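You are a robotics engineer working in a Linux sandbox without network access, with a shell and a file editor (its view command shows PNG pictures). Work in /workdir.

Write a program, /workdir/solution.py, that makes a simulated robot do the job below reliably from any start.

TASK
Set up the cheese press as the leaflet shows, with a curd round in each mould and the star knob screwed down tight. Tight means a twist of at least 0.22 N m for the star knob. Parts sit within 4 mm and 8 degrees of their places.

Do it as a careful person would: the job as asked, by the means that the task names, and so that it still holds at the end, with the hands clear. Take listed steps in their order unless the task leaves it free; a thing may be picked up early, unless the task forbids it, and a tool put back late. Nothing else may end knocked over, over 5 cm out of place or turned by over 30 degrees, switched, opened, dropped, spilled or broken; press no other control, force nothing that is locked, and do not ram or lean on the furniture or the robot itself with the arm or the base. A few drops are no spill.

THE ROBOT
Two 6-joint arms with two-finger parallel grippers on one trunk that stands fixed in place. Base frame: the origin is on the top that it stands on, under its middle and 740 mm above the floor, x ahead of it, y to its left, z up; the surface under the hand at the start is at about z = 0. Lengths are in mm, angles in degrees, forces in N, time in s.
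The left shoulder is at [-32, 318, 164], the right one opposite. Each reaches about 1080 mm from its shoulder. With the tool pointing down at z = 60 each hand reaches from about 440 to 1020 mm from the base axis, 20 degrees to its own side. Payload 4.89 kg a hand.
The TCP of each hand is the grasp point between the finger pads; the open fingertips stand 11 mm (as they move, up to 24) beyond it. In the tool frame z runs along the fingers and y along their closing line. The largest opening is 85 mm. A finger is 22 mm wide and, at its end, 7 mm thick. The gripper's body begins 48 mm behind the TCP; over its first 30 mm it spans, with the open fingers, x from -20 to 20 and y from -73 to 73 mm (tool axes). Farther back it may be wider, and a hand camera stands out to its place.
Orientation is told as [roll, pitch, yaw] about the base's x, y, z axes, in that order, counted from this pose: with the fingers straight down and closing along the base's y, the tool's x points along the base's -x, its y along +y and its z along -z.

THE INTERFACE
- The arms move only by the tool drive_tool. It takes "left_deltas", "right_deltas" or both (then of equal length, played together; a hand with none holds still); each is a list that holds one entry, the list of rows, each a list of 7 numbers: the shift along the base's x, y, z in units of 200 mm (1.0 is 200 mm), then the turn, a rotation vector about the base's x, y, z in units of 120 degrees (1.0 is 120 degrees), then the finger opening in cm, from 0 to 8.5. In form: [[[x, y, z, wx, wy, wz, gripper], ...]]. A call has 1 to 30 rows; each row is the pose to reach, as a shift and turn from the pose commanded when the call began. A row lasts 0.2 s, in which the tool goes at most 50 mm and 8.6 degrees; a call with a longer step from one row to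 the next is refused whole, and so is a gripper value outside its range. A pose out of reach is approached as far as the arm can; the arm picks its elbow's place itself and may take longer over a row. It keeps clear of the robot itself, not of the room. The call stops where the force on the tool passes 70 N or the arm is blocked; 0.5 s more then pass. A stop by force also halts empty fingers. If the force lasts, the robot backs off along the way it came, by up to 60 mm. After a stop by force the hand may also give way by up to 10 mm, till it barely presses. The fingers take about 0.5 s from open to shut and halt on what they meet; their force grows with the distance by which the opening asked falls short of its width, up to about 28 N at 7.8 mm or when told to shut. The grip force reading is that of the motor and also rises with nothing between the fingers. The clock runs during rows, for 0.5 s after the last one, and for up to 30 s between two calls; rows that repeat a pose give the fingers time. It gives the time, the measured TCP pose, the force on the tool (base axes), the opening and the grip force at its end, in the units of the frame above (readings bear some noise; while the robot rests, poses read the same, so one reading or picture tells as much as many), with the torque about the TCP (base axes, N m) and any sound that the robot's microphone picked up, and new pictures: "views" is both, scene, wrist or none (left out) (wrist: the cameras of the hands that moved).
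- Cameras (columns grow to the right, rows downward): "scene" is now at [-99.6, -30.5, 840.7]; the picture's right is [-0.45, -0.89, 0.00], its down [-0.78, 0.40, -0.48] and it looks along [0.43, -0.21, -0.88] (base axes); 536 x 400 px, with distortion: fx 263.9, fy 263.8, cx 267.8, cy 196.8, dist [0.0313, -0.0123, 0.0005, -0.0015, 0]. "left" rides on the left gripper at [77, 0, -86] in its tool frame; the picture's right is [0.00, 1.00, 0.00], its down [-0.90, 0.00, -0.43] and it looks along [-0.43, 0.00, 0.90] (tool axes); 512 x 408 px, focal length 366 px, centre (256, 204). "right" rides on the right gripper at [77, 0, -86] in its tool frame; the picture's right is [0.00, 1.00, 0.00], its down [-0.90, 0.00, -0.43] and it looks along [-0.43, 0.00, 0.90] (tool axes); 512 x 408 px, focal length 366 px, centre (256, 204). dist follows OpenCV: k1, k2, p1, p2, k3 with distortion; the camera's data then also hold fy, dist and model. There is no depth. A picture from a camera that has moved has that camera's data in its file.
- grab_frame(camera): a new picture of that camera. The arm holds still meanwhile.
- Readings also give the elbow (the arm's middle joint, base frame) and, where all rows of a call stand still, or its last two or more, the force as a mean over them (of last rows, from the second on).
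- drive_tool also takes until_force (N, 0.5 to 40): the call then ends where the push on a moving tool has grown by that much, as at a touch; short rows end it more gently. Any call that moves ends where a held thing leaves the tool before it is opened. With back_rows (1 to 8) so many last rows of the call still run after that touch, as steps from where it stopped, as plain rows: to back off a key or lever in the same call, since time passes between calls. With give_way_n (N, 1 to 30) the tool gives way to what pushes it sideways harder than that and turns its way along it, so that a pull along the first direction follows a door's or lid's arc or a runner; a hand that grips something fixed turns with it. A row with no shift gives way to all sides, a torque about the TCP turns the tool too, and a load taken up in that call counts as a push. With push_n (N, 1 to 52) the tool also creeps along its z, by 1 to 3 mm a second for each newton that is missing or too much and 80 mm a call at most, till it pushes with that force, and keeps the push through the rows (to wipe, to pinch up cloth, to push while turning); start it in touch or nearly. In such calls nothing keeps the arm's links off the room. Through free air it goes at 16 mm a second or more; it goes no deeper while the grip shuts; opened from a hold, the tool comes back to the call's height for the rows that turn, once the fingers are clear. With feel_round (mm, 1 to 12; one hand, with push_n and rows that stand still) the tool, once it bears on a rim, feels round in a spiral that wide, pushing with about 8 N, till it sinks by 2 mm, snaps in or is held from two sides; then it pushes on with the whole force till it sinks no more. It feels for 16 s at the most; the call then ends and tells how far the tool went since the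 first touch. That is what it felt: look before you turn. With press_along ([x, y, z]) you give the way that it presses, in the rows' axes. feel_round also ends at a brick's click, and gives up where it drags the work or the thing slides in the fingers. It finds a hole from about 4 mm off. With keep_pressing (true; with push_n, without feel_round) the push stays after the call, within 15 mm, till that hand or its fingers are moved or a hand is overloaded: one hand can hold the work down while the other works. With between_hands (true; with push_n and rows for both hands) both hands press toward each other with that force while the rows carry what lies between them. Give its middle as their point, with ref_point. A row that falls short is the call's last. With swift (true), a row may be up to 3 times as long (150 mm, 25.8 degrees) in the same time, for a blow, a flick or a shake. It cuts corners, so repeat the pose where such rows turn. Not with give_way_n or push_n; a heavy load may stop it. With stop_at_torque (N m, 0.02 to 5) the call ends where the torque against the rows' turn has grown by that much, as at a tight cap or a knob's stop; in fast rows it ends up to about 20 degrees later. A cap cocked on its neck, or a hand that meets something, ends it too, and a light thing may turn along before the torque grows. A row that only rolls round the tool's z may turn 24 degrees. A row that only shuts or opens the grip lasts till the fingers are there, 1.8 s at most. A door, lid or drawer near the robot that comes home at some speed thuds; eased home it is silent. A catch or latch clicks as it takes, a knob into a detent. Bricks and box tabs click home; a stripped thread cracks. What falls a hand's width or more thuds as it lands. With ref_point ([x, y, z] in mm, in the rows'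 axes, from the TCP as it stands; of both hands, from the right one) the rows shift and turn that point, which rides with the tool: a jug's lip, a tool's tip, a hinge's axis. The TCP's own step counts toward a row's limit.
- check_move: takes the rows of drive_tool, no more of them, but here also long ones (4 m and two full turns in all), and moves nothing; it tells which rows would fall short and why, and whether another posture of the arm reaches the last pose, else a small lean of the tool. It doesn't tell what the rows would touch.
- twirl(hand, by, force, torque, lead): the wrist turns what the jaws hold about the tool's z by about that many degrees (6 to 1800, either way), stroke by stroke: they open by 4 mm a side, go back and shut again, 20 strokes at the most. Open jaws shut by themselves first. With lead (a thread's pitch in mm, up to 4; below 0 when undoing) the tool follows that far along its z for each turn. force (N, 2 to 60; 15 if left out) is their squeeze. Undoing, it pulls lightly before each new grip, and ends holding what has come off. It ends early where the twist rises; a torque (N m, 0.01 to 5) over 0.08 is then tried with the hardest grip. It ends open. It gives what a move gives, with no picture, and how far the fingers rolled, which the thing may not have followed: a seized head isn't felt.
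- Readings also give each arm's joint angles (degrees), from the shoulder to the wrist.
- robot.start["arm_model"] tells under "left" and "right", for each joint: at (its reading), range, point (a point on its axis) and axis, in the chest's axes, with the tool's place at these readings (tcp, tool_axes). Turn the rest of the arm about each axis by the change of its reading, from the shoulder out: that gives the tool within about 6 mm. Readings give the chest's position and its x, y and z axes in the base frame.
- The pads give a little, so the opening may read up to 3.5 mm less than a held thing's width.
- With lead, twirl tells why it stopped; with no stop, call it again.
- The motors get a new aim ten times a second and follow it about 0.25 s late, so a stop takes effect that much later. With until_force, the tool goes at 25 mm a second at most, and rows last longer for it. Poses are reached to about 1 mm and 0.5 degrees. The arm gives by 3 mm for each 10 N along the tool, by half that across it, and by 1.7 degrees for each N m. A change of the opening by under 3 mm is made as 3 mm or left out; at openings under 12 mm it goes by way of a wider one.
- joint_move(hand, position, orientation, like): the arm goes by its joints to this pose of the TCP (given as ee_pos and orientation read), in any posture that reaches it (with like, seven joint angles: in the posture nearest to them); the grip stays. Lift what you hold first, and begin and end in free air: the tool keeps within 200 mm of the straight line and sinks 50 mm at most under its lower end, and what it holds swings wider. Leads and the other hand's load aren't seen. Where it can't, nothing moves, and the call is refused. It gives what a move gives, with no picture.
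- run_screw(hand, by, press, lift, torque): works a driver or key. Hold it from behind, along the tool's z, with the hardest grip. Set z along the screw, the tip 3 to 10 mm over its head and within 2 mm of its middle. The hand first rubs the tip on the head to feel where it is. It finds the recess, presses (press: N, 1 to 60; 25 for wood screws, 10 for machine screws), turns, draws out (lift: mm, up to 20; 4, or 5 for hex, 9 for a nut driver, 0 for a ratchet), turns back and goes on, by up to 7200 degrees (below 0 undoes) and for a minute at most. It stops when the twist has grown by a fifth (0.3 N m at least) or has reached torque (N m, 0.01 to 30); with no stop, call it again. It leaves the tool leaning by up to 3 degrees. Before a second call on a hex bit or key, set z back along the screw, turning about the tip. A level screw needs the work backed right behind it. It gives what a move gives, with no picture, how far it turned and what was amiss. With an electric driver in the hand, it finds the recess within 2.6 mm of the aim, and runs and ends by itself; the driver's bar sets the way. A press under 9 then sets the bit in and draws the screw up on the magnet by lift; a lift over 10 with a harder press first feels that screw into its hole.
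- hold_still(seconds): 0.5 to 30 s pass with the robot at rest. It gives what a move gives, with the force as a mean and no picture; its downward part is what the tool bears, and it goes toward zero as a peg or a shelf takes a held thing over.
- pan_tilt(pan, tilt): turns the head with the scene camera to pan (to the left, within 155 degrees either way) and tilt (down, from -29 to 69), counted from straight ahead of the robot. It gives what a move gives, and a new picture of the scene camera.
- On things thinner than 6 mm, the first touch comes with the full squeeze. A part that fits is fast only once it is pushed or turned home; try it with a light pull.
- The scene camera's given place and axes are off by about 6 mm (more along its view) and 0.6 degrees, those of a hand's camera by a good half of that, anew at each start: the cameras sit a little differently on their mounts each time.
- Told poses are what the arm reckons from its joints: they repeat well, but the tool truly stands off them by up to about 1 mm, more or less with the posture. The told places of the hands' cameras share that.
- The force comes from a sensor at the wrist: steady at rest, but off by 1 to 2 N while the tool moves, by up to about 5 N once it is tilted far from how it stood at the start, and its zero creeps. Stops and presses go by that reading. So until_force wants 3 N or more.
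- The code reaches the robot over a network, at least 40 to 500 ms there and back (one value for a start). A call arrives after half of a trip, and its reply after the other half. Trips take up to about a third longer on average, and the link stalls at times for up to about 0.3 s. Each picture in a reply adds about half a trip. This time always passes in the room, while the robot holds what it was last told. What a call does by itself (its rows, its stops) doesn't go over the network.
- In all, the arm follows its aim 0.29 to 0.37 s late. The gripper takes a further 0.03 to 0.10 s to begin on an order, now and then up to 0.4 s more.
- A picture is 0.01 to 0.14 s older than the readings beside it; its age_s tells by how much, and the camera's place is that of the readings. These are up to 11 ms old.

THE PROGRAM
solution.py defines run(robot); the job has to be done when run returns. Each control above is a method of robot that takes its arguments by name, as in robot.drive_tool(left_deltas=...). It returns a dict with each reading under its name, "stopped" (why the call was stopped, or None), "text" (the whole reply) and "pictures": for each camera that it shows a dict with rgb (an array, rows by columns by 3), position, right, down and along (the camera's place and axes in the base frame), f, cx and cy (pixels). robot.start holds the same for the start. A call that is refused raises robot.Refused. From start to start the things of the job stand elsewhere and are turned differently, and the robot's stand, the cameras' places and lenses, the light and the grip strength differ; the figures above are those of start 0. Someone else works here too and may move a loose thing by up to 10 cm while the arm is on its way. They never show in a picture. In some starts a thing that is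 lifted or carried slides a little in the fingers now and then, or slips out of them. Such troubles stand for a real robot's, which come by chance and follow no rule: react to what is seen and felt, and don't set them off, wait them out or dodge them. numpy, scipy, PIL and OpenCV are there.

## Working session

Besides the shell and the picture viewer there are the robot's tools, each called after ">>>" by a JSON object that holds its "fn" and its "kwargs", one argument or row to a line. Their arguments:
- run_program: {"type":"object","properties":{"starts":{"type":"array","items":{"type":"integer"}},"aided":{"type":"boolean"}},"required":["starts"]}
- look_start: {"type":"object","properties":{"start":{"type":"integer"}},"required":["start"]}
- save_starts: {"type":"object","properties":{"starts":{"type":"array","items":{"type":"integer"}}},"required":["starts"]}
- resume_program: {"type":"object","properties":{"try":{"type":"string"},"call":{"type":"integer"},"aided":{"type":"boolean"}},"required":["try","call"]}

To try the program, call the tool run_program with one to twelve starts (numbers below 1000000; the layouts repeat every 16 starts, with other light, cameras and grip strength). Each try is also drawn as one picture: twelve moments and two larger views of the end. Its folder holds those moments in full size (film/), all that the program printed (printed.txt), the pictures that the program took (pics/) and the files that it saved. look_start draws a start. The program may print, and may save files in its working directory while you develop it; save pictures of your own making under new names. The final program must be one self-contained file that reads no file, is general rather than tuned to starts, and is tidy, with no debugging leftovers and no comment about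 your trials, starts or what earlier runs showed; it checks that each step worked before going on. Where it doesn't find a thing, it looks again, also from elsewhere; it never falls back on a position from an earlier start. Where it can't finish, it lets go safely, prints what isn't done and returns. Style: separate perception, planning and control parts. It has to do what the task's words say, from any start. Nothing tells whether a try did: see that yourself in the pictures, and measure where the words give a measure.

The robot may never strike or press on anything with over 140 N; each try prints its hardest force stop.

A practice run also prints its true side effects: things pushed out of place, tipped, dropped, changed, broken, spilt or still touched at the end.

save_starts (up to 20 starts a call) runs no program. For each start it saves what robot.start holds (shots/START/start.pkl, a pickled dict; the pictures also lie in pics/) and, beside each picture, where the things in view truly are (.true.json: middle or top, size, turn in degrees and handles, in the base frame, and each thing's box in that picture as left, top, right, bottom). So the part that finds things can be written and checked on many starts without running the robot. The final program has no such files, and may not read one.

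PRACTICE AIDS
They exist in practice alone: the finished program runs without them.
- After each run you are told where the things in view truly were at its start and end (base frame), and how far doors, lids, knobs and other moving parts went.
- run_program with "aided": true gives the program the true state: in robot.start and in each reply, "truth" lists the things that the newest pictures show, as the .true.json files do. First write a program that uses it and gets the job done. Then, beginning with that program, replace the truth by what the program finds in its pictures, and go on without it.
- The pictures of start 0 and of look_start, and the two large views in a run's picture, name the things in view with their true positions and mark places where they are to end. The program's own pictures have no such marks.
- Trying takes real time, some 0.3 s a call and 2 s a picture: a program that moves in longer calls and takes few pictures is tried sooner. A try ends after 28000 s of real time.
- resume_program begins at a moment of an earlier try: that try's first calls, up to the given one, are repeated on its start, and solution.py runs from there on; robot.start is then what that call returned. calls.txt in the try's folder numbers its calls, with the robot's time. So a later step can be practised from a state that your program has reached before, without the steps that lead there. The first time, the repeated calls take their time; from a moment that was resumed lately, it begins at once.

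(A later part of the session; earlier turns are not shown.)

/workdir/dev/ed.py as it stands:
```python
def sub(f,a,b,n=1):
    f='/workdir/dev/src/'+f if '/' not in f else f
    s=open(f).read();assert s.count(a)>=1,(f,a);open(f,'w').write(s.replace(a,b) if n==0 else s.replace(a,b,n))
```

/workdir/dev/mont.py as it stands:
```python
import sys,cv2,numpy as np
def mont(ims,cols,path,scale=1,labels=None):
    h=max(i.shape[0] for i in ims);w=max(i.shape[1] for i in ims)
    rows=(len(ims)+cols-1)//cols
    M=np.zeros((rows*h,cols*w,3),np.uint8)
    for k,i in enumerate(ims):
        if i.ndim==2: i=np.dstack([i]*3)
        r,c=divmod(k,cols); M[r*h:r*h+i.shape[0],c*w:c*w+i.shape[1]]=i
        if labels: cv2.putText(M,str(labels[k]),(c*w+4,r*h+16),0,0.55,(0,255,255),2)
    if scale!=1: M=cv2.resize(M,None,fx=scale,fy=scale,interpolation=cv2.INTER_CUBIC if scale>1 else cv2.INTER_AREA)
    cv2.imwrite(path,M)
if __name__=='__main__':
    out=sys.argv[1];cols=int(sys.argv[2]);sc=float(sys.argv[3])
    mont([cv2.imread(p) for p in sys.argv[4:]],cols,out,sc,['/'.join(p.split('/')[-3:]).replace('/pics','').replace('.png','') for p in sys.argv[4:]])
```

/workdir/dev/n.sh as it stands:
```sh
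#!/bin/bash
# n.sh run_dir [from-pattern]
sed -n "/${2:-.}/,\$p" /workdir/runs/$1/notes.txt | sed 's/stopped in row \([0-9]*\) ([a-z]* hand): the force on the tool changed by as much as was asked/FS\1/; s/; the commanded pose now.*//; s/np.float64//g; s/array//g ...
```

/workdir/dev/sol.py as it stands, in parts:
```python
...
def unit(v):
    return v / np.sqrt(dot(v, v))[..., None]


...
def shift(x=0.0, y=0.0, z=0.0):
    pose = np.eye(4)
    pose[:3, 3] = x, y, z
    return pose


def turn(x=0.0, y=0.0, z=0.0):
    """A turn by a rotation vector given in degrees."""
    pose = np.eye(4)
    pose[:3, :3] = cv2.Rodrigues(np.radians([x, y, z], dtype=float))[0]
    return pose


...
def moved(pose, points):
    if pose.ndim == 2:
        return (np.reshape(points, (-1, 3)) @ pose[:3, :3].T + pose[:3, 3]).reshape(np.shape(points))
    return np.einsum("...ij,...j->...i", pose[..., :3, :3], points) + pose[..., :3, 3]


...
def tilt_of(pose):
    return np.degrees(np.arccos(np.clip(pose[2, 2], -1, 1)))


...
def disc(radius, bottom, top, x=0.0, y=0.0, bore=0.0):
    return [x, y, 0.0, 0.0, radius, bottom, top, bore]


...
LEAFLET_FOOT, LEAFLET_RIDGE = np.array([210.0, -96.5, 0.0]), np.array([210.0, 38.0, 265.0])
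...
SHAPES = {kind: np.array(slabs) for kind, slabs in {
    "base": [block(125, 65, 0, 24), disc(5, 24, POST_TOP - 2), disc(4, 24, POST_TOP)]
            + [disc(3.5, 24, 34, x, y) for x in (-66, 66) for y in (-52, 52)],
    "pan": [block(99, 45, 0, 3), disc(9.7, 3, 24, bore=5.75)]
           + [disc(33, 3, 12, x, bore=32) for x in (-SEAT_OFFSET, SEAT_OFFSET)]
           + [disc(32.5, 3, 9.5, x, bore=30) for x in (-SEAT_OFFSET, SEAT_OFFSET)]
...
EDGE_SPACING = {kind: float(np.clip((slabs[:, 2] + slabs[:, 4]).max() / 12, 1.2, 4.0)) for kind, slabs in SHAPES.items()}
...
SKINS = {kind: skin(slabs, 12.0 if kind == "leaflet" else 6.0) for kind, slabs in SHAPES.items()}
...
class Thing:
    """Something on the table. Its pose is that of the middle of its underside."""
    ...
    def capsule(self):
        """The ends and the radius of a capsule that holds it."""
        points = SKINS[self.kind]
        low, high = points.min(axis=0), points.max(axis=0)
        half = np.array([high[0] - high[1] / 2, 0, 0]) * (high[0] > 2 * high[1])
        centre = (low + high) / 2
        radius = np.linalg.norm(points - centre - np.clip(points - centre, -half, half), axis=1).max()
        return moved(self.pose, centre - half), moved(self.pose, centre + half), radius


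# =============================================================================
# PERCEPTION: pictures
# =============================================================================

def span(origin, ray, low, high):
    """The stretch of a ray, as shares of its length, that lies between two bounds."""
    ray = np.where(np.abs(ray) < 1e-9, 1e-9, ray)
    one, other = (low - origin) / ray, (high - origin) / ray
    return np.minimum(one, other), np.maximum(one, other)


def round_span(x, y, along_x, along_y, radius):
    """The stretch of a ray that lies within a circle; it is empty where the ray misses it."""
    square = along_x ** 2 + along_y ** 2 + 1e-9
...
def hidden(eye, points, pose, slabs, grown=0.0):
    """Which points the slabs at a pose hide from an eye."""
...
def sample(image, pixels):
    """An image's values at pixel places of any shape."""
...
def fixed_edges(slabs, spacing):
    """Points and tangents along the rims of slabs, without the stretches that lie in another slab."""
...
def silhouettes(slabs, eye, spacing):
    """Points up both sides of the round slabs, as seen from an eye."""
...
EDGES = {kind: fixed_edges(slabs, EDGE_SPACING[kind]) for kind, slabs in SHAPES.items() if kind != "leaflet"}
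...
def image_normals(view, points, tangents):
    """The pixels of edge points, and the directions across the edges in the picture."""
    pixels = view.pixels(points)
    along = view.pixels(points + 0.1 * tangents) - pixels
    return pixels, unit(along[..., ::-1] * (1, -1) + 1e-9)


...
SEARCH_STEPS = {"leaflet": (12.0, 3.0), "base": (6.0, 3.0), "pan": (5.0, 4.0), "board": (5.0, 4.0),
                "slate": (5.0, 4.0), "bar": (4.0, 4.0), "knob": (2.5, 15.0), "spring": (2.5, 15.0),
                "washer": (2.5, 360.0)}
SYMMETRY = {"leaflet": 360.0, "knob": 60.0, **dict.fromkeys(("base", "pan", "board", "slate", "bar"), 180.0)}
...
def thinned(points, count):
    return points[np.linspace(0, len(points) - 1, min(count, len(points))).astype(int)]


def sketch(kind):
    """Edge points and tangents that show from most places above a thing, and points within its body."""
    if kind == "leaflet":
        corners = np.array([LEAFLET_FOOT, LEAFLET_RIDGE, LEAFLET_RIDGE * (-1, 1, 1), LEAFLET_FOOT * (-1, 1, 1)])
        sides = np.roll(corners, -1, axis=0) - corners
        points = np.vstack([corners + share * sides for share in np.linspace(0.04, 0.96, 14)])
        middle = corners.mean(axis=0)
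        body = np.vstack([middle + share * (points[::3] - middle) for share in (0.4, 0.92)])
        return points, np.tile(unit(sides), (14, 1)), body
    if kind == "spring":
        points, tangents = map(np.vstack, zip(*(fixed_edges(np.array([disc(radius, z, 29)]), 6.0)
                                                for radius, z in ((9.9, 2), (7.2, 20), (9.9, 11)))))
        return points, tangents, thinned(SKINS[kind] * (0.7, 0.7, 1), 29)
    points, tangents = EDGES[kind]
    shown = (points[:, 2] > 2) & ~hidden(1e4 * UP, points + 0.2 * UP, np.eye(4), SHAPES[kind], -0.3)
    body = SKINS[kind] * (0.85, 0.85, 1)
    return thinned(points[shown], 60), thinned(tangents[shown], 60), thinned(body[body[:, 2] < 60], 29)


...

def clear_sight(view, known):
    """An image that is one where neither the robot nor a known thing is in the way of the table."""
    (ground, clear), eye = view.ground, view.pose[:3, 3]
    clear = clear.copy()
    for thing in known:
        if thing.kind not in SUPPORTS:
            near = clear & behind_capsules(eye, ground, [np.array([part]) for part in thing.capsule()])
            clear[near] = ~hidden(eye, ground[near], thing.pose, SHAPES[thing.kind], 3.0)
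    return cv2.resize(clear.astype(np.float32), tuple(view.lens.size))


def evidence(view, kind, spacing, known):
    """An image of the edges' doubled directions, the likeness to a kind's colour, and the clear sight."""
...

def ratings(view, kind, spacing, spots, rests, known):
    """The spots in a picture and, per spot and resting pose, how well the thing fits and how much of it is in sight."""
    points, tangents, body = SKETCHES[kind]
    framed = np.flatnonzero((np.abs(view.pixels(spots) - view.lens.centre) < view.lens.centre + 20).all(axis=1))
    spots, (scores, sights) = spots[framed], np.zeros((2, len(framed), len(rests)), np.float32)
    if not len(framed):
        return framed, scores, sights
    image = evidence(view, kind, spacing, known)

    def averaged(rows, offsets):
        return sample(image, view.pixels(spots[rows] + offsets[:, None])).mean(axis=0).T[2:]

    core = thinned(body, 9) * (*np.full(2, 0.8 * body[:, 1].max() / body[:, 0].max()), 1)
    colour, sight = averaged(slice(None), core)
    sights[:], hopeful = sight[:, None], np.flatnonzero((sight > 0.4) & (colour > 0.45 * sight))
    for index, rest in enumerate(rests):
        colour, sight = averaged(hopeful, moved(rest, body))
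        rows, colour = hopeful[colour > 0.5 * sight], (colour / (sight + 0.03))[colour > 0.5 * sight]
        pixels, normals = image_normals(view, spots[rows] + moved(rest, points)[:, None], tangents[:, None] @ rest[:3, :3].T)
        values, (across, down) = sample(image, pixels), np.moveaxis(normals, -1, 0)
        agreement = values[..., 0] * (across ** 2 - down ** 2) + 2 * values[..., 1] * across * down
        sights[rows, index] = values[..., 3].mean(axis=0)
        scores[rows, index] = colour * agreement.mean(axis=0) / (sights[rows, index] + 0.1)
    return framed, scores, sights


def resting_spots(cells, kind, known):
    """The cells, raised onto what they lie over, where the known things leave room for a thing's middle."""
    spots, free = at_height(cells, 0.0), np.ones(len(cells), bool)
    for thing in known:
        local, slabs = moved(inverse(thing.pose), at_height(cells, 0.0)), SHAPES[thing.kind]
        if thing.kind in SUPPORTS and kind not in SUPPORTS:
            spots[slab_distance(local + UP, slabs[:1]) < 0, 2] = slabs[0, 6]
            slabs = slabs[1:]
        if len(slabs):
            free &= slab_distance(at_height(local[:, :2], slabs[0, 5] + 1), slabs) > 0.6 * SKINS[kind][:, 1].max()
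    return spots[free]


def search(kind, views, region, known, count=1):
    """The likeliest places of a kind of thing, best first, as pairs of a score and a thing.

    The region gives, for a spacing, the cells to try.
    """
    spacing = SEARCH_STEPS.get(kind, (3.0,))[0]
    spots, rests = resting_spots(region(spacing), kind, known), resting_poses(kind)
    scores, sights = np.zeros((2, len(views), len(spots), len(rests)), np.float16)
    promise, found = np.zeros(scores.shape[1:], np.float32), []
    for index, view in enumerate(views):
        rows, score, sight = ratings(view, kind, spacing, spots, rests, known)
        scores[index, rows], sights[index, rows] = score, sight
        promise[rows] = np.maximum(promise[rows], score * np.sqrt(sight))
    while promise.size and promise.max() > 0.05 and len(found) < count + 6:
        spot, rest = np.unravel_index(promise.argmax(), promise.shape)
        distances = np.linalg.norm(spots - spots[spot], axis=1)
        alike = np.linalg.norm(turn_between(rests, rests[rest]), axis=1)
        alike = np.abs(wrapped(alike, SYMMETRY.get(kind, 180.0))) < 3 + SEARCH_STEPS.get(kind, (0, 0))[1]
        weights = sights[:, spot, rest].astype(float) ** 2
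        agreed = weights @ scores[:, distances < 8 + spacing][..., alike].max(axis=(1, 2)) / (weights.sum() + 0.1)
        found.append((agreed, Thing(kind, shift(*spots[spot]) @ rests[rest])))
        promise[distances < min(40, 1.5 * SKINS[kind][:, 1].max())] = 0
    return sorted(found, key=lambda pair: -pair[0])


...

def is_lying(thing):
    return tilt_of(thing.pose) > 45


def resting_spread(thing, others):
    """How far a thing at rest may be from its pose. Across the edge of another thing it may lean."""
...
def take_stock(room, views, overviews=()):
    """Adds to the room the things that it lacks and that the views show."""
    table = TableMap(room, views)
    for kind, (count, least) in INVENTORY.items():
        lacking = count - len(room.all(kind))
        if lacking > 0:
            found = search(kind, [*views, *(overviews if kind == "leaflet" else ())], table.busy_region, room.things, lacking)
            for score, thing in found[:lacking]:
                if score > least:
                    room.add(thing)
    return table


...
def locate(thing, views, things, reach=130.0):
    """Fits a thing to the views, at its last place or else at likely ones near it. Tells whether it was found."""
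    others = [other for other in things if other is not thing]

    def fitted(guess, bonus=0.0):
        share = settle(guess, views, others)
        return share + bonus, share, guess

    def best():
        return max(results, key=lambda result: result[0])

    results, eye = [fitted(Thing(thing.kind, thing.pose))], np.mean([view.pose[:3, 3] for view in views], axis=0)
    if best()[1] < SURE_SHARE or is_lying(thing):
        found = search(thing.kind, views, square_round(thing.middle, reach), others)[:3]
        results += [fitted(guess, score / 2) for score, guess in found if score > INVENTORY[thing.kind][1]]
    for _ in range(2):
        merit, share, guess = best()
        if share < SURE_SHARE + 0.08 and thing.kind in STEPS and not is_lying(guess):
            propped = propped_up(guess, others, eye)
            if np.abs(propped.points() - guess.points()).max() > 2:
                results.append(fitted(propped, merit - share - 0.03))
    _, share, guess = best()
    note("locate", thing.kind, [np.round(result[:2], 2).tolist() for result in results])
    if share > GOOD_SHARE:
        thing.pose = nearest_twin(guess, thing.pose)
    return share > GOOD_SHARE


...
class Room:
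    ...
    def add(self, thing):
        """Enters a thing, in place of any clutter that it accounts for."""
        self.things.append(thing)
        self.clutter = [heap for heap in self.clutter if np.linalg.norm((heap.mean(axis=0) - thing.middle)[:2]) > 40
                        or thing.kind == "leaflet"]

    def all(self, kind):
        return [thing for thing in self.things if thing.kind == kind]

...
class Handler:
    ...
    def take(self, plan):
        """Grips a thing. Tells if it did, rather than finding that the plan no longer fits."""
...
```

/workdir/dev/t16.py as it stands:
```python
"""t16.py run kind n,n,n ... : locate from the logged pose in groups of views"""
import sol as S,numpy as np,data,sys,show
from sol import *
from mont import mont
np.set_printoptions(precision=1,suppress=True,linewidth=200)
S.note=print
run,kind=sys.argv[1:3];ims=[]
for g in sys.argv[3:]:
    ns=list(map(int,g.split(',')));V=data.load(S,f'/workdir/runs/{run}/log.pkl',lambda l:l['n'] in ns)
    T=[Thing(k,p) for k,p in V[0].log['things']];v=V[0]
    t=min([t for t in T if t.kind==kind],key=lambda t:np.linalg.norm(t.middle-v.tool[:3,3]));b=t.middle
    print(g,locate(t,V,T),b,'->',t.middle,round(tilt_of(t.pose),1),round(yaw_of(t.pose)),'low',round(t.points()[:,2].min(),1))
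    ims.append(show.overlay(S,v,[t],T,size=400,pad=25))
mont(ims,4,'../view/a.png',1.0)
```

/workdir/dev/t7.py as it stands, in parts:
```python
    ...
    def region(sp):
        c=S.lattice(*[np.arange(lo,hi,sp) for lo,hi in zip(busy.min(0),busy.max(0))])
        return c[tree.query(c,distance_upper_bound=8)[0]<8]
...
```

```bash
cd /workdir/dev; export OMP_NUM_THREADS=1 OPENBLAS_NUM_THREADS=1; ./n.sh 032_start27 . 170 | sed -n 1,140p; cat v.py data.py snap.py show.py
```

```text
None STEP pan
None plan pan right 0 0 30 62
78@243 locate pan [[0.1, 0.1], [0.84, 0.58], [1.14, 0.91]]
78@243 hover pan 130.7 [77.3 142.6 18. ] 9.6
78@243 plan pan right 0 0 12 64
80@246 locate pan [[0.93, 0.93]]
80@246 hover pan 1.3 [76.9 142.6 17.5] 9.9
83@252 down 0.81 [-0.2 -0.3 -0.2]
84@254 grip {} z 52.8 F [-0.3, -0.2, 0.7] T [-0.05, -0.04, -0.01] w 2.8 27.2 
86@256 held [0.82, 0.78] 2 0.82 [-0.4 -0. 0.1] [0.1 -0.1 0.9] 2.8
88@260 held [0.84, 0.75] 2 0.84 [0.6 -0.6 0.1] [0.1 -0.1 -0.3] 2.8
88@260 guides [0.78] [([-1.5, -0.8, -0.4])]
91@264 held [0.85, 0.76] 2 0.85 [-0.3 0.2 0.1] [0.1 -0. -0.2] 2.8
93@268 lowered 147.0 -0.0
94@274 lowered 10.0 0.1
95@277 lowered 0.0 1.6
96@278 grip {} z 56.0 F [0.3, 0.5, -0.2] T [-0.07, 0.05, 0.01] w 8.1 0.0 
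98@282 placed 1 0.9 [-1.2 0.1 -0.5] [0.2 0.1 -0.4] [0.99]
98@282 STEP mould
98@282 plan mould right 0 1 30 66
100@286 locate mould [[0.47, 0.47], [1.22, 0.94]]
100@286 hover mould 3.8 [276.3 190.1 -0.4] 0.0
103@292 down 0.1 [0.3 -0. -0.1]
103@292 PRINT Setback: the mould is not between the fingers.
104@294 plan mould right 0 1 30 69
106@298 locate mould [[0.12, 0.12], [1.23, 0.95]]
106@298 hover mould 73.2 [214.6 229.6 0. ] 0.0
106@298 plan mould right 0 1 30 69
108@301 locate mould [[0.94, 0.94]]
108@301 hover mould 0.6 [215.1 229.6 -0.4] 0.0
111@307 down 0.77 [-0.4 0.1 -0.1]
112@309 grip {} z 50.9 F [-0.1, 0.3, 0.7] T [-0.08, -0.01, 0.0] w 58.0 31.3 
114@311 held [0.71, 0.61] 2 0.71 [-0.1 0.5 0. ] [-0. 0. 0.] 58.0
116@314 held [0.74, 0.52] 2 0.74 [-0.5 0.1 0.1] [-0. 0. 0.] 58.0
116@314 guides [0.84] [([0.6, -0.7, 0.1])]
120@324 held [0.77, 0.55] 2 0.77 [0.1 0. 0. ] [-0. 0. 0.] 58.0
122@328 lowered 0.0 0.0
123@329 lowered 0.0 0.0
124@330 grip {} z 79.7 F [-0.5, 0.8, 0.5] T [-0.13, -0.07, 0.01] w 67.2 0.1 
126@333 placed 1 0.94 [-0. 0.4 -0.1] [0.2 -0.1 -0. ] [0.85]
126@333 STEP mould
126@333 plan mould right 0 -1 30 63
128@336 locate mould [[0.94, 0.94]]
128@336 hover mould 4.1 [421.8 232.3 -0.4] 0.0
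131@342 down 0.8 [-0.4 -0.1 -0.2]
132@344 grip {} z 51.4 F [-0.9, 1.2, 3.5] T [-0.14, 0.03, 0.0] w 57.3 31.4 
134@346 held [0.73, 0.64] 2 0.73 [-0.1 0.7 0.1] [0. 0. -0.] 57.3
136@352 held [0.75, 0.64] 2 0.75 [0.2 -1.1 -0.1] [0. -0.1 0. ] 57.3
136@352 guides [0.89] [([-0.1, 0.9, -0.2])]
140@362 held [0.72, 0.66] 2 0.72 [0.2 0.2 0. ] [-0. 0. -0.] 57.3
142@365 lowered 0.0 4.8
143@372 feel_round {'feel_round': 4.0, 'push_n': 8.0, 'press_along': [0, 0, -1]} z 81.3 F [0.5, 1.5, 0.7] T [-0.18, -0.04, 0.0] w 57.3 31.2 stopped in row 1 (right hand):
143@372 text: ['the right tool went since the first touch: [-1.7, -3.6, 0.7]', 'stopped in row 1 (right hand): it sank and bears again, or is held from two sides; the com
144@373 lowered 0.0 1.2
145@374 lowered 0.0 0.7
146@375 grip {} z 80.4 F [-0.1, 0.1, -0.1] T [-0.02, -0.03, -0.01] w 66.7 0.1 
148@378 placed 1 0.95 [-0.2 -2.3 -0.5] [0.1 -0.2 0. ] [0.8]
148@378 STEP curd
148@378 plan curd left 0 -1 30 60
148@378 rest right [-160. -22. 62. 40. 90. 5.] -82
152@392 locate curd [[0.78, 0.78]]
152@392 hover curd 3.7 [-29.5 -301. -0.3] 0.0
155@398 down 0.73 [-0.4 -0.3 0.8]
156@400 grip {} z 57.5 F [-0.3, 0.5, 0.3] T [-0.07, -0.04, 0.03] w 52.4 0.0 
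157@401 grip {} z 57.4 F [-0.5, 0.4, 0.3] T [-0.06, -0.06, 0.03] w 49.2 0.1 
158@402 grip {} z 57.5 F [-0.2, 0.5, 0.7] T [-0.06, -0.06, 0.02] w 46.5 0.6 
159@403 grip {} z 57.8 F [-0.3, 0.6, 1.2] T [-0.05, -0.06, 0.03] w 43.2 2.0 
161@405 held [0.69, 0.6] 2 0.69 [-0.2 1.4 -0. ] [0. 0.1 -0. ] 43.2
163@408 held [0.74, 0.66] 2 0.74 [-0.9 -0.3 -0. ] [0. 0.1 -0. ] 43.2
163@408 guides [0.9] [([1.3, 1.1, -0.1])]
166@415 held [0.73, 0.66] 2 0.73 [0.2 0.4 0. ] [0.1 0.1 -0. ] 43.2
168@419 lowered 43.5 -0.1
169@420 lowered 30.5 0.4
170@422 lowered 20.5 -0.4
171@423 grip {} z 109.7 F [0.0, 0.6, 0.3] T [-0.08, 0.0, 0.03] w 57.3 0.0 
173@426 placed 1 0.7 [-1. 0.4 -0.4] [0.3 0.1 -0. ] [0.94]
173@426 STEP curd
173@426 plan curd left 0 1 30 55
173@426 rest right [32. -22. 62. 40. 90. 5.] 16
177@437 locate curd [[0.78, 0.78]]
177@437 hover curd 3.2 [207.2 -396.3 -0.6] 0.0
180@443 down 0.74 [-0.3 -0.3 1. ]
181@444 grip {} z 56.8 F [-0.3, 0.2, -0.1] T [-0.03, -0.06, 0.01] w 53.1 0.0 
182@446 grip {} z 56.8 F [0.0, 0.4, 0.4] T [-0.04, -0.01, 0.02] w 49.9 0.0 
183@447 grip {} z 56.7 F [-0.1, 0.3, 0.5] T [-0.03, 0.0, 0.02] w 47.1 0.5 
184@448 grip {} z 57.4 F [0.4, 0.5, 1.7] T [-0.07, 0.03, 0.02] w 43.2 2.0 
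186@450 held [0.74, 0.67] 2 0.74 [-0.2 0.6 -0. ] [0. 0. 0.] 43.2
187@456 play {} z 282.9 F [-0.3, 0.3, 0.0] T [-0.04, -0.07, 0.01] w 42.3 0.0 stopped in row 23 (left hand): the held thing left the tool; the commanded pose is now the me
187@456 PRINT Setback: the left arm was stopped: stopped in row 23 (left hand): the held thing left the tool; the commanded pose is now the measured one.
188@456 held [0.15, 0.08] 16 0.15 [0.8 -0.9 -0. ] [0. 0. 0.] 42.3
189@458 grip {} z 282.5 F [-0.5, 0.4, 0.1] T [-0.04, -0.1, 0.0] w 57.3 0.1 
189@458 PRINT Setback: the curd has slipped out of the fingers.
190@458 placed 1 0.43 [1.2 -1. 0.1] [0. -0.2 -0. ] [0.06]
197@473 placed 3 0.35 [0.2 -0.1 0.2] [-0.3 -0.3 -0. ] [0.03, 0.06, 0.01]
203@482 locate curd [[0.43, 0.43], [0.62, 0.43]]
203@482 find 150.0 left 3 []
203@482 plan curd left 0 1 30 72
205@486 locate curd [[0.44, 0.44], [0.62, 0.45]]
205@486 PRINT Setback: the curd is not where it was seen.
209@492 locate curd [[0.41, 0.41], [0.61, 0.41]]
209@492 find 150.0 left 2 []
209@492 plan curd left 0 1 30 72
211@495 locate curd [[0.35, 0.35], [0.5, 0.34]]
211@495 PRINT Setback: the curd is not where it was seen.
217@502 locate curd [[0.49, 0.49], [0.68, 0.49]]
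217@502 find 150.0 left 3 []
217@502 plan curd left 0 1 29 72
219@508 locate curd [[0.34, 0.34], [0.49, 0.34]]
219@508 PRINT Setback: the curd is not where it was seen.
223@515 locate curd [[0.45, 0.45], [0.65, 0.44]]
223@515 find 150.0 left 2 []
223@515 plan curd left 0 1 25 71
225@521 locate curd [[0.31, 0.31], [0.51, 0.36]]
225@521 PRINT Setback: the curd is not where it was seen.
229@530 locate curd [[0.43, 0.43], [0.64, 0.44]]
229@530 find 150.0 left 2 []
229@530 plan curd left 0 1 30 71
232@538 locate curd [[0.31, 0.31], [0.49, 0.32]]
232@538 PRINT Setback: the curd is not where it was seen.
238@546 locate curd [[0.49, 0.49], [0.71, 0.49]]
238@546 find 150.0 left 3 []
238@546 plan curd left 0 1 30 72
240@550 locate curd [[0.39, 0.39], [0.56, 0.38]]
240@550 PRINT Setback: the curd is not where it was seen.
246@558 locate curd [[0.48, 0.48], [0.71, 0.48]]
246@558 find 150.0 left 3 []
246@558 plan curd left 0 1 30 73
248@562 locate curd [[0.3, 0.3], [0.51, 0.36]]
248@562 PRINT Setback: the curd is not where it was seen.
254@569 locate curd [[0.49, 0.49], [0.69, 0.48]]
254@569 find 150.0 left 3 []
254@569 plan curd left 0 1 27 73
256@573 locate curd [[0.34, 0.34], [0.56, 0.41]]
256@573 PRINT Setback: the curd is not where it was seen.
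262@581 locate curd [[0.46, 0.46], [0.67, 0.47]]
262@581 find 150.0 left 3 []
262@581 plan curd right 0 1 30 70
262@581 rest left [0. -22. 62. 40. 90. 120.] -25
265@589 locate curd [[0.34, 0.34], [0.53, 0.35]]
265@589 PRINT Setback: the curd is not where it was seen.
import sys;sys.path.insert(0,'/workdir/dev')
import snap,cv2,numpy as np
from mont import mont
ims=[]
for a in sys.argv[1:]:
    run,ns=a.split(':');L={l['n']:l for l in snap.log(run)}
    for n in ns.split(','):
        p=list(L[int(n)]['picture'].values())[0];im=cv2.imdecode(p['rgb'],1)[...,::-1].copy()
        cv2.putText(im,f'{run} {n}',(5,15),0,0.5,(0,0,255),1);ims.append(im)
mont(ims,3,'/workdir/view/a.png',1.0)
"""loads logged pictures as Views"""
import pickle,glob,cv2,numpy as np
from layouts import KIND,merge
class _R: Refused=Exception
def load(S,path,keep=None):
    out=[];O={}
    for l in pickle.load(open(path,'rb')):
        for cam,p in l['picture'].items():
            if l['tag']=='scene' and cam!='scene': continue
            if keep and not keep(l): continue
            p=dict(p);p['rgb']=cv2.imdecode(p['rgb'],1)
            r=_R();r.start=dict(l['reading'],pictures={cam:p});a=S.Arms(r);a.optics[cam]=O.setdefault(cam,a.optics[cam])
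            v=a.view(cam)
            if l.get('mount') is not None: v.mount=l['mount']
            v.cam=cam;v.tag=l['tag'];v.truth=l['reading'].get('truth',[]);v.raw=p['rgb'];v.reading=l['reading'];v.extra=l.get('extra');v.log=l;out.append(v)
    return out
def true_thing(S,t):
    k=KIND.get(t['name'])
    if k is None: return None
    return S.Thing(k,S.standing(*t['centre'][:2],t['foot_top_z'][0],t['yaw']))
def surveys():
    return {int(p.split('start')[1].split('/')[0]):p for p in sorted(glob.glob('/workdir/runs/009_*/log.pkl')+glob.glob('/workdir/runs/010_*/log.pkl'))}
import pickle,numpy as np
def room_of(S,d):
    r=S.Room(d['edges']);r.things=[S.Thing(k,p) for k,p in d['things']];r.clutter=d['clutter'] if isinstance(d['clutter'],list) else [d['clutter']];r.bare_cells=d['bare'];r.travel_height=d['height'];return r
def snaps(run): return pickle.load(open(f'/workdir/runs/{run}/snaps.pkl','rb'))
def log(run): return pickle.load(open(f'/workdir/runs/{run}/log.pkl','rb'))
def joints(l,h): return np.delete(np.array(l['reading'][h+'_joint angles'],float),2)
import cv2,numpy as np,json
def fileview(S,path,opening=None):
    d=json.load(open(path.replace('.png','.json')));d['rgb']=cv2.imread(path)[...,::-1].copy()
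    cam,_=S.camera_of(d)
    M=np.eye(4);M[:3,:3]=S.Rotation.from_matrix(np.array([[0,1,0],[-0.9026,0,-0.4305],[-0.4305,0,0.9026]]).T).as_matrix();M[:3,3]=[77,0,-86]
    v=S.View(d,tool=cam@S.inverse(M),opening=opening or 85.);v.raw=d['rgb'];return v
def overlay(S,v,things,others=(),zoom=4,pad=12,box=None,size=None,dots=True):
    P=[v.pixels(S.moved(t.pose,S.visible_edges(v,t,others)[0])) for t in things]
    A=np.vstack(P)
    if box is None:
        if not len(A): return np.zeros((50,50,3),np.uint8)
        box=(*np.maximum(A.min(0)-pad,0).astype(int),*(A.max(0)+pad).astype(int))
    x0,y0,x1,y1=box
    im=v.raw[y0:y1,x0:x1,::-1]
    if size: zoom=size/max(im.shape[:2])
    im=cv2.resize(im,None,fx=zoom,fy=zoom,interpolation=cv2.INTER_CUBIC)
    im=np.clip(255*(im/255.)**0.75*1.1,0,255).astype(np.uint8)
    if dots:
      for p in A: cv2.circle(im,tuple((((p-(x0,y0)+.5)*zoom-.5)*16).astype(int)),14,(0,0,255),-1,cv2.LINE_AA,4)
    return im
```

```bash
cd /workdir/runs; for d in 01[2-9]* 02* 03*; do [ -f $d/notes.txt ] && grep -h -A1 "left the tool" $d/notes.txt | grep -v PRINT | grep "left the tool" | sed "s/^/$d /" | sed 's/np.float64//g; s/  */ /g' | cut -c1-130; [ -f $d/notes.txt ] && grep -h "slipped out" $d/notes.txt | sed "s/^/   $d /"; done; ls -d 01[2-9]* 02[01]* | wc -l
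```

```text
013_start8 150@394 play {} z 260.4 F [0.2, 0.1, -0.7] T [0.01, 0.04, 0.01] w 44.9 1.0 stopped in row 1 (right hand): the held thin
019_start1 152@374 grip {} z 58.7 F [1.5, 0.3, -0.3] T [-0.04, 0.2, 0.01] w 42.0 6.1 stopped in row 1 (right hand): the held thing
019_start1 153@375 play {} z 107.3 F [0.8, 0.0, 0.5] T [-0.04, 0.08, 0.0] w 40.5 0.1 stopped in row 3 (right hand): the held thing
019_start1 192@440 grip {} z 53.4 F [1.4, 0.9, 0.6] T [-0.15, 0.18, 0.0] w 42.0 2.6 stopped in row 1 (right hand): the held thing 
019_start1 273@568 play {} z 163.5 F [0.8, -0.2, 0.1] T [-0.03, 0.14, -0.02] w 23.6 0.1 stopped in row 5 (right hand): the held th
019_start1 290@592 play {} z 124.9 F [0.0, 0.0, -0.1] T [-0.02, 0.02, -0.04] w 23.6 0.0 stopped in row 6 (right hand): the held th
   019_start1 155@377 PRINT Trying again: the curd has slipped out of the fingers.
   019_start1 274@568 PRINT Trying again: the bar has slipped out of the fingers.
   019_start1 292@593 PRINT Trying again: the bar has slipped out of the fingers.
019_start14 146@333 play {} z 146.4 F [0.3, 0.5, -0.8] T [-0.05, 0.05, -0.01] w 41.2 0.0 stopped in row 6 (right hand): the held t
   019_start14 148@334 PRINT Trying again: the curd has slipped out of the fingers.
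019_start4 101@249 play {} z 145.9 F [-0.5, -0.1, -0.6] T [0.03, -0.05, 0.01] w 50.4 0.1 stopped in row 6 (left hand): the held th
019_start4 287@587 play {} z 109.3 F [-0.3, 0.5, -0.3] T [-0.1, -0.04, 0.02] w 17.7 0.0 stopped in row 6 (right hand): the held th
   019_start4 103@250 PRINT Trying again: the mould has slipped out of the fingers.
   019_start4 289@588 PRINT Trying again: the washer has slipped out of the fingers.
021_start17 137@322 grip {} z 58.7 F [-0.3, 0.5, 0.0] T [-0.06, -0.04, 0.01] w 41.4 1.1 stopped in row 1 (right hand): the held th
021_start17 157@356 grip {} z 58.7 F [-0.6, 0.0, 0.6] T [-0.04, -0.11, 0.02] w 42.9 1.0 stopped in row 1 (right hand): the held th
021_start17 158@357 play {} z 114.9 F [-0.8, 0.1, 0.3] T [0.0, -0.12, -0.02] w 42.6 0.1 stopped in row 4 (right hand): the held th
   021_start17 161@360 PRINT Setback: the curd has slipped out of the fingers.
021_start27 84@201 play {} z 152.6 F [-0.2, -0.2, 0.0] T [0.01, -0.02, -0.02] w 0.0 25.5 stopped in row 7 (right hand): the held t
021_start27 102@238 play {} z 152.6 F [0.0, -0.2, 0.3] T [0.03, 0.0, -0.01] w 0.0 26.0 stopped in row 7 (right hand): the held thi
   021_start27 87@204 PRINT Setback: the pan has slipped out of the fingers.
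   021_start27 105@241 PRINT Setback: the pan has slipped out of the fingers.
021_start6 185@581 play {} z 134.8 F [-0.1, -0.4, -0.6] T [0.07, -0.03, -0.01] w 0.0 18.1 stopped in row 8 (left hand): the held t
   021_start6 188@585 PRINT Setback: the pan has slipped out of the fingers.
021_start7 233@520 play {} z 236.2 F [-0.6, -0.3, -0.2] T [0.01, -0.05, 0.0] w 24.3 0.1 stopped in row 5 (right hand): the held th
   021_start7 235@522 PRINT Setback: the bar has slipped out of the fingers.
021_start9 145@365 grip {} z 55.1 F [0.0, 0.6, -0.8] T [-0.1, 0.01, 0.03] w 41.5 1.5 stopped in row 1 (right hand): the held thing
032_start27 187@456 play {} z 282.9 F [-0.3, 0.3, 0.0] T [-0.04, -0.07, 0.01] w 42.3 0.0 stopped in row 23 (left hand): the held t
   032_start27 189@458 PRINT Setback: the curd has slipped out of the fingers.
033_start9 172@416 grip {} z 63.5 F [0.2, 0.0, -0.6] T [-0.03, 0.06, -0.01] w 43.9 1.3 stopped in row 1 (left hand): the held thin
34
```

```bash
cd /workdir/dev; ./n.sh 033_start9 . 150 | sed -n 1,60p; cat ../runs/033_start9/printed.txt | tail -20; ls ../runs/033_start9
```

```text
None STEP curd
None plan curd right 0 -1 30 64
None rest left [0. -5. 40. 35. 90. -118.8] -25
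141@356 locate curd [[0.84, 0.84]]
141@356 hover curd 1.8 [453.1 -460.3 -0.8] 0.0
144@363 down 0.78 [0. 0.4 0.9]
145@365 grip {} z 57.3 F [0.1, 0.7, -0.2] T [-0.11, 0.01, 0.03] w 53.2 0.1 
146@366 grip {} z 57.3 F [0.5, 1.0, -0.2] T [-0.16, 0.05, 0.02] w 49.2 0.0 
147@367 grip {} z 57.5 F [0.4, 0.5, 0.5] T [-0.1, 0.04, 0.03] w 46.4 1.0 
148@369 grip {} z 57.8 F [0.0, 0.7, 1.0] T [-0.11, 0.05, 0.02] w 42.8 1.9 
150@370 held [0.81, 0.71] 2 0.81 [-0.6 -0.7 -0.1] [0. 0.1 0. ] 42.8
152@374 held [0.79, 0.71] 2 0.79 [-0.5 0.5 -0.1] [0. 0. -0.] 42.8
152@374 guides [0.92] [([-0.3, -2. , -0. ])]
155@381 held [0.82, 0.72] 2 0.82 [0.6 -0.3 -0.1] [0. 0.1 0. ] 42.8
157@386 lowered 43.5 0.4
158@387 lowered 30.5 0.2
159@389 lowered 20.5 -0.8
160@391 grip {} z 109.9 F [0.0, 0.8, 0.0] T [-0.13, -0.02, 0.01] w 56.9 0.1 
162@393 placed 1 0.73 [-0.1 -1.1 -0.4] [-0.3 -0.1 -0. ] [0.94]
162@393 STEP curd
162@393 plan curd left -15 1 11 39
162@393 rest right [32. -5. 40. 35. 90. -84.6] -77
165@404 locate curd [[0.82, 0.82]]
165@404 hover curd 1.7 [205.9 -431.4 4.1] 12.4
168@411 down 0.79 [-0.2 0.3 0.9]
169@412 grip {} z 63.6 F [-0.1, -0.1, 0.2] T [-0.01, -0.01, 0.0] w 53.2 0.1 
170@414 grip {} z 63.5 F [0.0, -0.2, 0.1] T [0.0, 0.02, 0.0] w 49.9 0.0 
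171@415 grip {} z 64.2 F [-0.3, 0.3, 1.2] T [-0.06, 0.02, 0.0] w 44.9 1.7 
172@416 grip {} z 63.5 F [0.2, 0.0, -0.6] T [-0.03, 0.06, -0.01] w 43.9 1.3 stopped in row 1 (left hand): the held thing left the tool; the commanded 
174@418 held [0.7, 0.58] 2 0.7 [-0.8 -0.9 0.2] [-0. -0. 0.] 43.9
177@425 held [0.75, 0.66] 2 0.75 [-2. 2. 0.5] [0. -0. -0.] 43.9
177@425 guides [0.94] [([-0.1, -0.3, -0. ])]
180@432 held [0.73, 0.66] 2 0.73 [0. 0.2 -0.1] [0. -0. -0.] 43.9
182@437 lowered 43.5 0.5
183@438 lowered 30.5 -0.2
184@440 lowered 20.5 -0.2
185@442 grip {} z 112.1 F [0.1, 0.3, -0.2] T [-0.08, -0.01, -0.01] w 57.6 0.0 
187@444 placed 1 0.75 [-0.9 -1. -1.1] [-0.1 0.5 0. ] [0.94]
187@444 STEP follower
187@444 plan follower left 0 -1 30 74
189@449 locate follower [[0.81, 0.81]]
189@449 hover follower 0.9 [461.8 -214.7 0.5] 0.0
192@455 down 0.15 [-0. 0. -0.]
192@455 PRINT Setback: the follower is not between the fingers.
193@458 plan follower left 0 -1 30 76
195@461 locate follower [[0.11, 0.11], [1.06, 0.84]]
195@461 hover follower 52.3 [512.2 -201. 0.2] 0.0
195@461 plan follower left 0 -1 30 76
197@464 locate follower [[0.78, 0.78]]
197@464 hover follower 0.6 [511.7 -201.2 0.4] 0.0
200@471 down 0.76 [0.1 0.1 1.1]
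201@473 grip {} z 38.1 F [0.0, 0.1, 1.0] T [-0.04, 0.01, 0.01] w 23.6 38.9 
203@475 held [0.65, 0.6] 2 0.65 [-0.4 -0.4 -0.1] [-0. 0. 0.] 23.6
205@478 held [0.53, 0.62] 2 0.62 [0.8 -0.3 -0.5] [-0.5 1.4 0. ] 23.6
205@478 guides [0.95] [([0.1, 2.2, -0.2])]
208@485 held [0.76, 0.65] 2 0.76 [-0.3 0.1 -0. ] [0. 0. -0.] 23.6
210@489 lowered 0.0 0.7
211@490 lowered 0.0 -1.7
212@492 grip {} z 111.9 F [-0.2, 0.4, 0.7] T [-0.07, -0.02, 0.01] w 36.4 0.0 
214@494 placed 1 0.79 [-0.1 -0.1 0.2] [-0.3 0. 0. ] [0.96]
Setback: the follower is not between the fingers.
The press is set up and its knob is tight.
calls.txt
film
film.png
log.pkl
notes.txt
pics
printed.txt
snaps.pkl
solution.py
```

```bash
cd /workdir/dev; python3 v.py 032_start27:199,201,203,205,209,211
```

```text
(no output)
```

View /workdir/view/a.png

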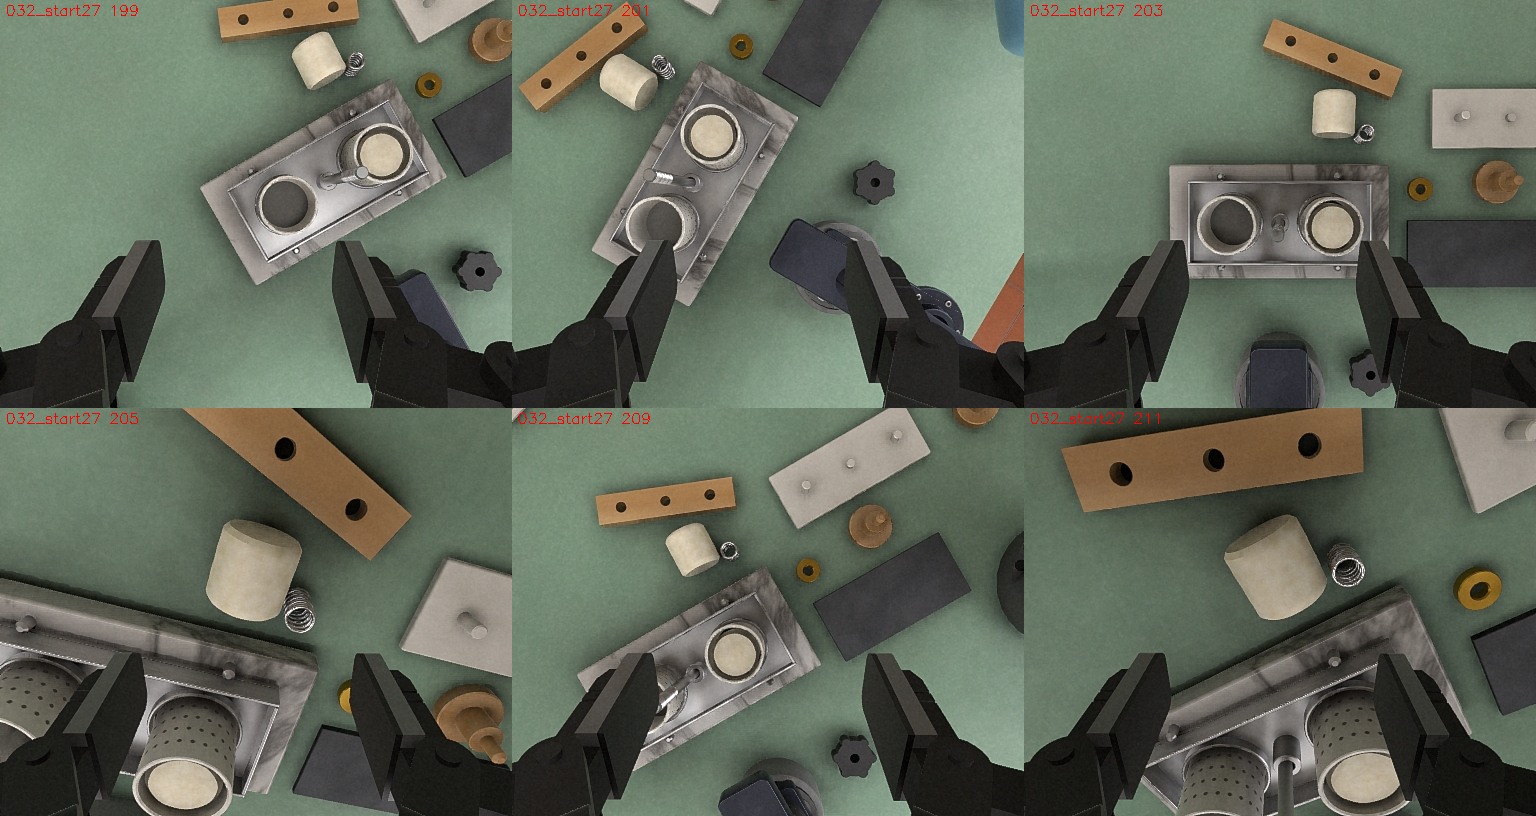

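```bash
cd /workdir/dev; cat ed.py t7.py; cp -r src /tmp/src_before_lying; python3 - <<'EOF'
from ed import sub
sub('05_shapes.py','''        return moved(self.pose, centre - half), moved(self.pose, centre + half), radius
''','''        return moved(self.pose, centre - half), moved(self.pose, centre + half), radius


LYING_TILT = {"spring": 90.0, "curd": 90.0, "mould": 90.0, "follower": 117.5}
REVERSIBLE = ("spring", "curd")


def is_lying(thing):
    return tilt_of(thing.pose) > 45


def grounded(kind, axes):
    """The pose in which a thing with some axes touches the table, with its middle over the origin."""
    thing = Thing(kind, shift(*-axes[:3, 3]) @ axes)
    return shift(*-thing.middle[:2], max(0.0, -thing.points()[:, 2].min())) @ thing.pose
''')
sub('16_stock.py','''def is_lying(thing):
    return tilt_of(thing.pose) > 45


''','')
s=open('src/14_search.py').read()
a=s.index('def sketch(kind):');b=s.index('def clear_sight')
s=s[:a]+'''def sketch(kind, rest):
    """Edge points and tangents that show from most places above a thing at rest, and points within its body."""
    eye, body = 1e4 * rest[2, :3], SKINS[kind] * (0.85, 0.85, 1)
    if kind == "leaflet":
        corners = np.array([LEAFLET_FOOT, LEAFLET_RIDGE, LEAFLET_RIDGE * (-1, 1, 1), LEAFLET_FOOT * (-1, 1, 1)])
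        sides = np.roll(corners, -1, axis=0) - corners
        points = np.vstack([corners + share * sides for share in np.linspace(0.04, 0.96, 14)])
        middle = corners.mean(axis=0)
        body = np.vstack([middle + share * (points[::3] - middle) for share in (0.4, 0.92)])
        return points, np.tile(unit(sides), (14, 1)), body
    if kind == "spring":
        rings = [fixed_edges(np.array([disc(radius, z, 29)]), 6.0) for radius, z in ((9.9, 2), (7.2, 20), (9.9, 11))]
        points, tangents = map(np.vstack, zip(*rings))
        body = SKINS[kind] * (0.7, 0.7, 1)
    else:
        sides = [silhouettes(SHAPES[kind], eye, EDGE_SPACING[kind])] if rest[2, 2] < 0.9 else []
        points, tangents = map(np.vstack, zip(EDGES[kind], *sides))
        shown = (moved(rest, points)[:, 2] > 2) & ~hidden(eye, points + 0.2 * unit(eye), np.eye(4), SHAPES[kind], -0.3)
        points, tangents = thinned(points[shown], 60), thinned(tangents[shown], 60)
    return moved(rest, points), tangents @ rest[:3, :3].T, moved(rest, thinned(body[body[:, 2] < 60], 29))


def attitudes(kind):
    """The ways in which a kind may rest, with their sketches, the turns to try and how readily each is believed."""
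    ways = [(np.eye(4), SYMMETRY.get(kind, 1.0), SEARCH_STEPS.get(kind, (3.0, 360.0))[1], 1.0)]
    if kind in LYING_TILT:
        ways.append((grounded(kind, turn(y=LYING_TILT[kind])), 180.0 if kind in REVERSIBLE else 360.0, 15.0,
                     1.0 if kind == "spring" else 0.8))
    return [SimpleNamespace(rest=rest, sketch=sketch(kind, rest), credit=credit,
                            turns=[turn(z=yaw) for yaw in np.arange(0.0, period, step)])
            for rest, period, step, credit in ways]


ATTITUDES = {kind: attitudes(kind) for kind in SHAPES}


'''+s[b:]
a=s.index('def ratings(');b=s.index('def resting_spots')
s=s[:a]+'''def ratings(view, image, spots, attitude):
    """Per spot and turn, how well a thing in some attitude fits an image of evidence, and how much of it is in sight."""
    points, tangents, body = attitude.sketch
    scores, sights = np.zeros((2, len(spots), len(attitude.turns)), np.float32)

    def averaged(rows, offsets):
        return sample(image, view.pixels(spots[rows] + offsets[:, None])).mean(axis=0).T[2:]

    sizes = np.ptp(body[:, :2], axis=0)
    colour, sight = averaged(slice(None), thinned(body, 9) * (*np.full(2, 0.8 * sizes.min() / sizes.max()), 1))
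    sights[:], hopeful = sight[:, None], np.flatnonzero((sight > 0.4) & (colour > 0.45 * sight))
    for index, turned in enumerate(attitude.turns):
        colour, sight = averaged(hopeful, moved(turned, body))
        rows, colour = hopeful[colour > 0.5 * sight], (colour / (sight + 0.03))[colour > 0.5 * sight]
        pixels, normals = image_normals(view, spots[rows] + moved(turned, points)[:, None], moved(turned, tangents)[:, None])
        values, (across, down) = sample(image, pixels), np.moveaxis(normals, -1, 0)
        agreement = values[..., 0] * (across ** 2 - down ** 2) + 2 * values[..., 1] * across * down
        sights[rows, index] = values[..., 3].mean(axis=0)
        scores[rows, index] = attitude.credit * colour * agreement.mean(axis=0) / (sights[rows, index] + 0.1)
    return scores, sights


'''+s[b:]
a=s.index('def search(')
s=s[:a]+'''def peaks(scores, sights, spots, spacing, apart, count):
    """The most promising spots and turns, some way apart, each with the score on which the views agree."""
    promise, found = np.zeros(scores.shape[1:], np.float32), []
    for score, sight in zip(scores, sights):
        promise = np.maximum(promise, score * np.sqrt(sight))
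    while promise.size and promise.max() > 0.05 and len(found) < count:
        spot, turned = np.unravel_index(promise.argmax(), promise.shape)
        distances, weights = np.linalg.norm(spots - spots[spot], axis=1), sights[:, spot, turned].astype(float) ** 2
        near = scores[:, distances < 8 + spacing].take(turned + np.arange(-1, 2), axis=2, mode="wrap")
        found.append((weights @ near.max(axis=(1, 2)) / (weights.sum() + 0.1), spot, turned))
        promise[distances < apart] = 0
    return found


def search(kind, views, region, known, count=1):
    """The likeliest places of a kind of thing, best first, as pairs of a score and a thing.

    The region gives, for a spacing, the cells to try.
    """
    spacing, found = SEARCH_STEPS.get(kind, (3.0,))[0], []
    spots = resting_spots(region(spacing), kind, known)
    tables = [np.zeros((2, len(views), len(spots), len(attitude.turns)), np.float16) for attitude in ATTITUDES[kind]]
    for index, view in enumerate(views):
        framed = np.flatnonzero((np.abs(view.pixels(spots) - view.lens.centre) < view.lens.centre + 20).all(axis=1))
        if len(framed):
            image = evidence(view, kind, spacing, known)
            for table, attitude in zip(tables, ATTITUDES[kind]):
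                table[:, index, framed] = ratings(view, image, spots[framed], attitude)
    for table, attitude in zip(tables, ATTITUDES[kind]):
        for score, spot, turned in peaks(*table, spots, spacing, elbow_room(kind), count + 6):
            found.append((score, Thing(kind, shift(*spots[spot]) @ attitude.turns[turned] @ attitude.rest)))
    return sorted(found, key=lambda pair: -pair[0])


def elbow_room(kind):
    """The least distance between the middles of two things of a kind."""
    return min(40.0, 1.5 * SKINS[kind][:, 1].max())
'''
open('src/14_search.py','w').write(s)
sub('16_stock.py','''        lacking = count - len(room.all(kind))
        if lacking > 0:
            found = search(kind, [*views, *(overviews if kind == "leaflet" else ())], table.busy_region, room.things, lacking)
            for score, thing in found[:lacking]:
                if score > least:
                    room.add(thing)
''','''        if len(room.all(kind)) < count:
            chosen = [*views, *(overviews if kind == "leaflet" else ())]
            for score, thing in search(kind, chosen, table.busy_region, room.things, count):
                gaps = [np.linalg.norm(thing.middle - other.middle) for other in room.all(kind)]
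                if score > least and len(gaps) < count and min(gaps, default=np.inf) > elbow_room(kind):
                    room.add(thing)
''')
sub('16_stock.py','others)[:3]','others)[:4]')
EOF
python3 build.py -o sol.py; python3 t16.py 032_start27 curd 205 211 219 225 199,201,203 2>&1 | tail -20
```

```text
def sub(f,a,b,n=1):
    f='/workdir/dev/src/'+f if '/' not in f else f
    s=open(f).read();assert s.count(a)>=1,(f,a);open(f,'w').write(s.replace(a,b) if n==0 else s.replace(a,b,n))
import os,sol as S,data,numpy as np,sys,time,pickle
from scipy import ndimage
np.set_printoptions(precision=2,suppress=True,linewidth=200)
exec(open('aid_truth.py').read())
def busy_region(views,room):
    steps=np.arange(-1300.,1301,10);cells=S.at_height(S.lattice(steps,steps),0.)
    on=room.within_edges(cells).min(axis=1)>10;cells=cells[on]
    shown=np.zeros(len(cells),bool);bare=shown.copy()
    for v in views:
        s=v.shows(cells);b=np.zeros(len(steps)**2,bool);b[np.flatnonzero(on)]=s&v.bare(cells)
        b=ndimage.binary_erosion(b.reshape(len(steps),-1),np.ones((3,3))).ravel()[on]
        shown|=s;bare|=b
    busy=cells[shown&~bare,:2];tree=S.cKDTree(busy)
    def region(sp):
        c=S.lattice(*[np.arange(lo,hi,sp) for lo,hi in zip(busy.min(0),busy.max(0))])
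        return c[tree.query(c,distance_upper_bound=8)[0]<8]
    return region
for s in map(int,sys.argv[1:]):
    V=data.load(S,data.surveys()[s]);W=[v for v in V if v.cam!='scene']
    room=S.Room(np.array(LAYOUTS[s]['edges']));T=data.merge([v.truth for v in V])
    reg=busy_region(W,room);known=[];out=[];t00=time.time()
    for kind,n in (('leaflet',1),('base',1),('pan',1),('board',1),('slate',1),('bar',1),('mould',2),('follower',2),('curd',2),('knob',1),('washer',1),('spring',1)):
        t0=time.time();F=S.search(kind,V if kind=='leaflet' else W,reg,known,n)
        tr=[t for t in T if data.KIND.get(t['name'])==kind]
        def err(th): return min([np.hypot(*(th.middle[:2]-t['centre'][:2])) for t in tr],default=999)
        out.append(f"{kind[:4]} "+','.join(f"{sc:.2f}"+('' if err(th)<12 else f'!{err(th):.0f}') for sc,th in F[:n])+'|'+','.join(f"{sc:.2f}"+('*' if err(th)<12 else '') for sc,th in F[n:n+1]))
        if kind=='spring': out.append(str([(round(S.tilt_of(th.pose)),round(err(th))) for sc,th in F[:3]]))
        known+=[th for sc,th in F[:n] if sc>.2]
    print(s,f'{time.time()-t00:.0f}s',' '.join(out[int(os.environ.get('K',0)):]),flush=True)
locate curd [[0.44, 0.44], [0.63, 0.45], [0.92, 0.79]]
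205 True [306. -62.  23.] -> [306.4 -61.5  24. ] 90.0 178 low -0.0
locate curd [[0.35, 0.35], [0.52, 0.34], [0.52, 0.39]]
211 False [305. -62.  23.] -> [305. -62.  23.] 0.0 0 low 0.0
locate curd [[0.34, 0.34], [0.49, 0.34], [0.89, 0.75]]
219 True [306.4 -62.   23.3] -> [306.4 -61.9  24.1] 90.0 -2 low 0.1
locate curd [[0.31, 0.31], [0.52, 0.36], [0.87, 0.74]]
225 True [305. -62.  23.] -> [306.2 -61.7  24.4] 90.0 177 low 0.4
locate curd [[0.75, 0.75], [0.66, 0.69], [0.66, 0.69]]
199,201,203 True [183.4 -52.6  54.9] -> [183.  -51.9  55.1] 0.0 90 low 32.1
```

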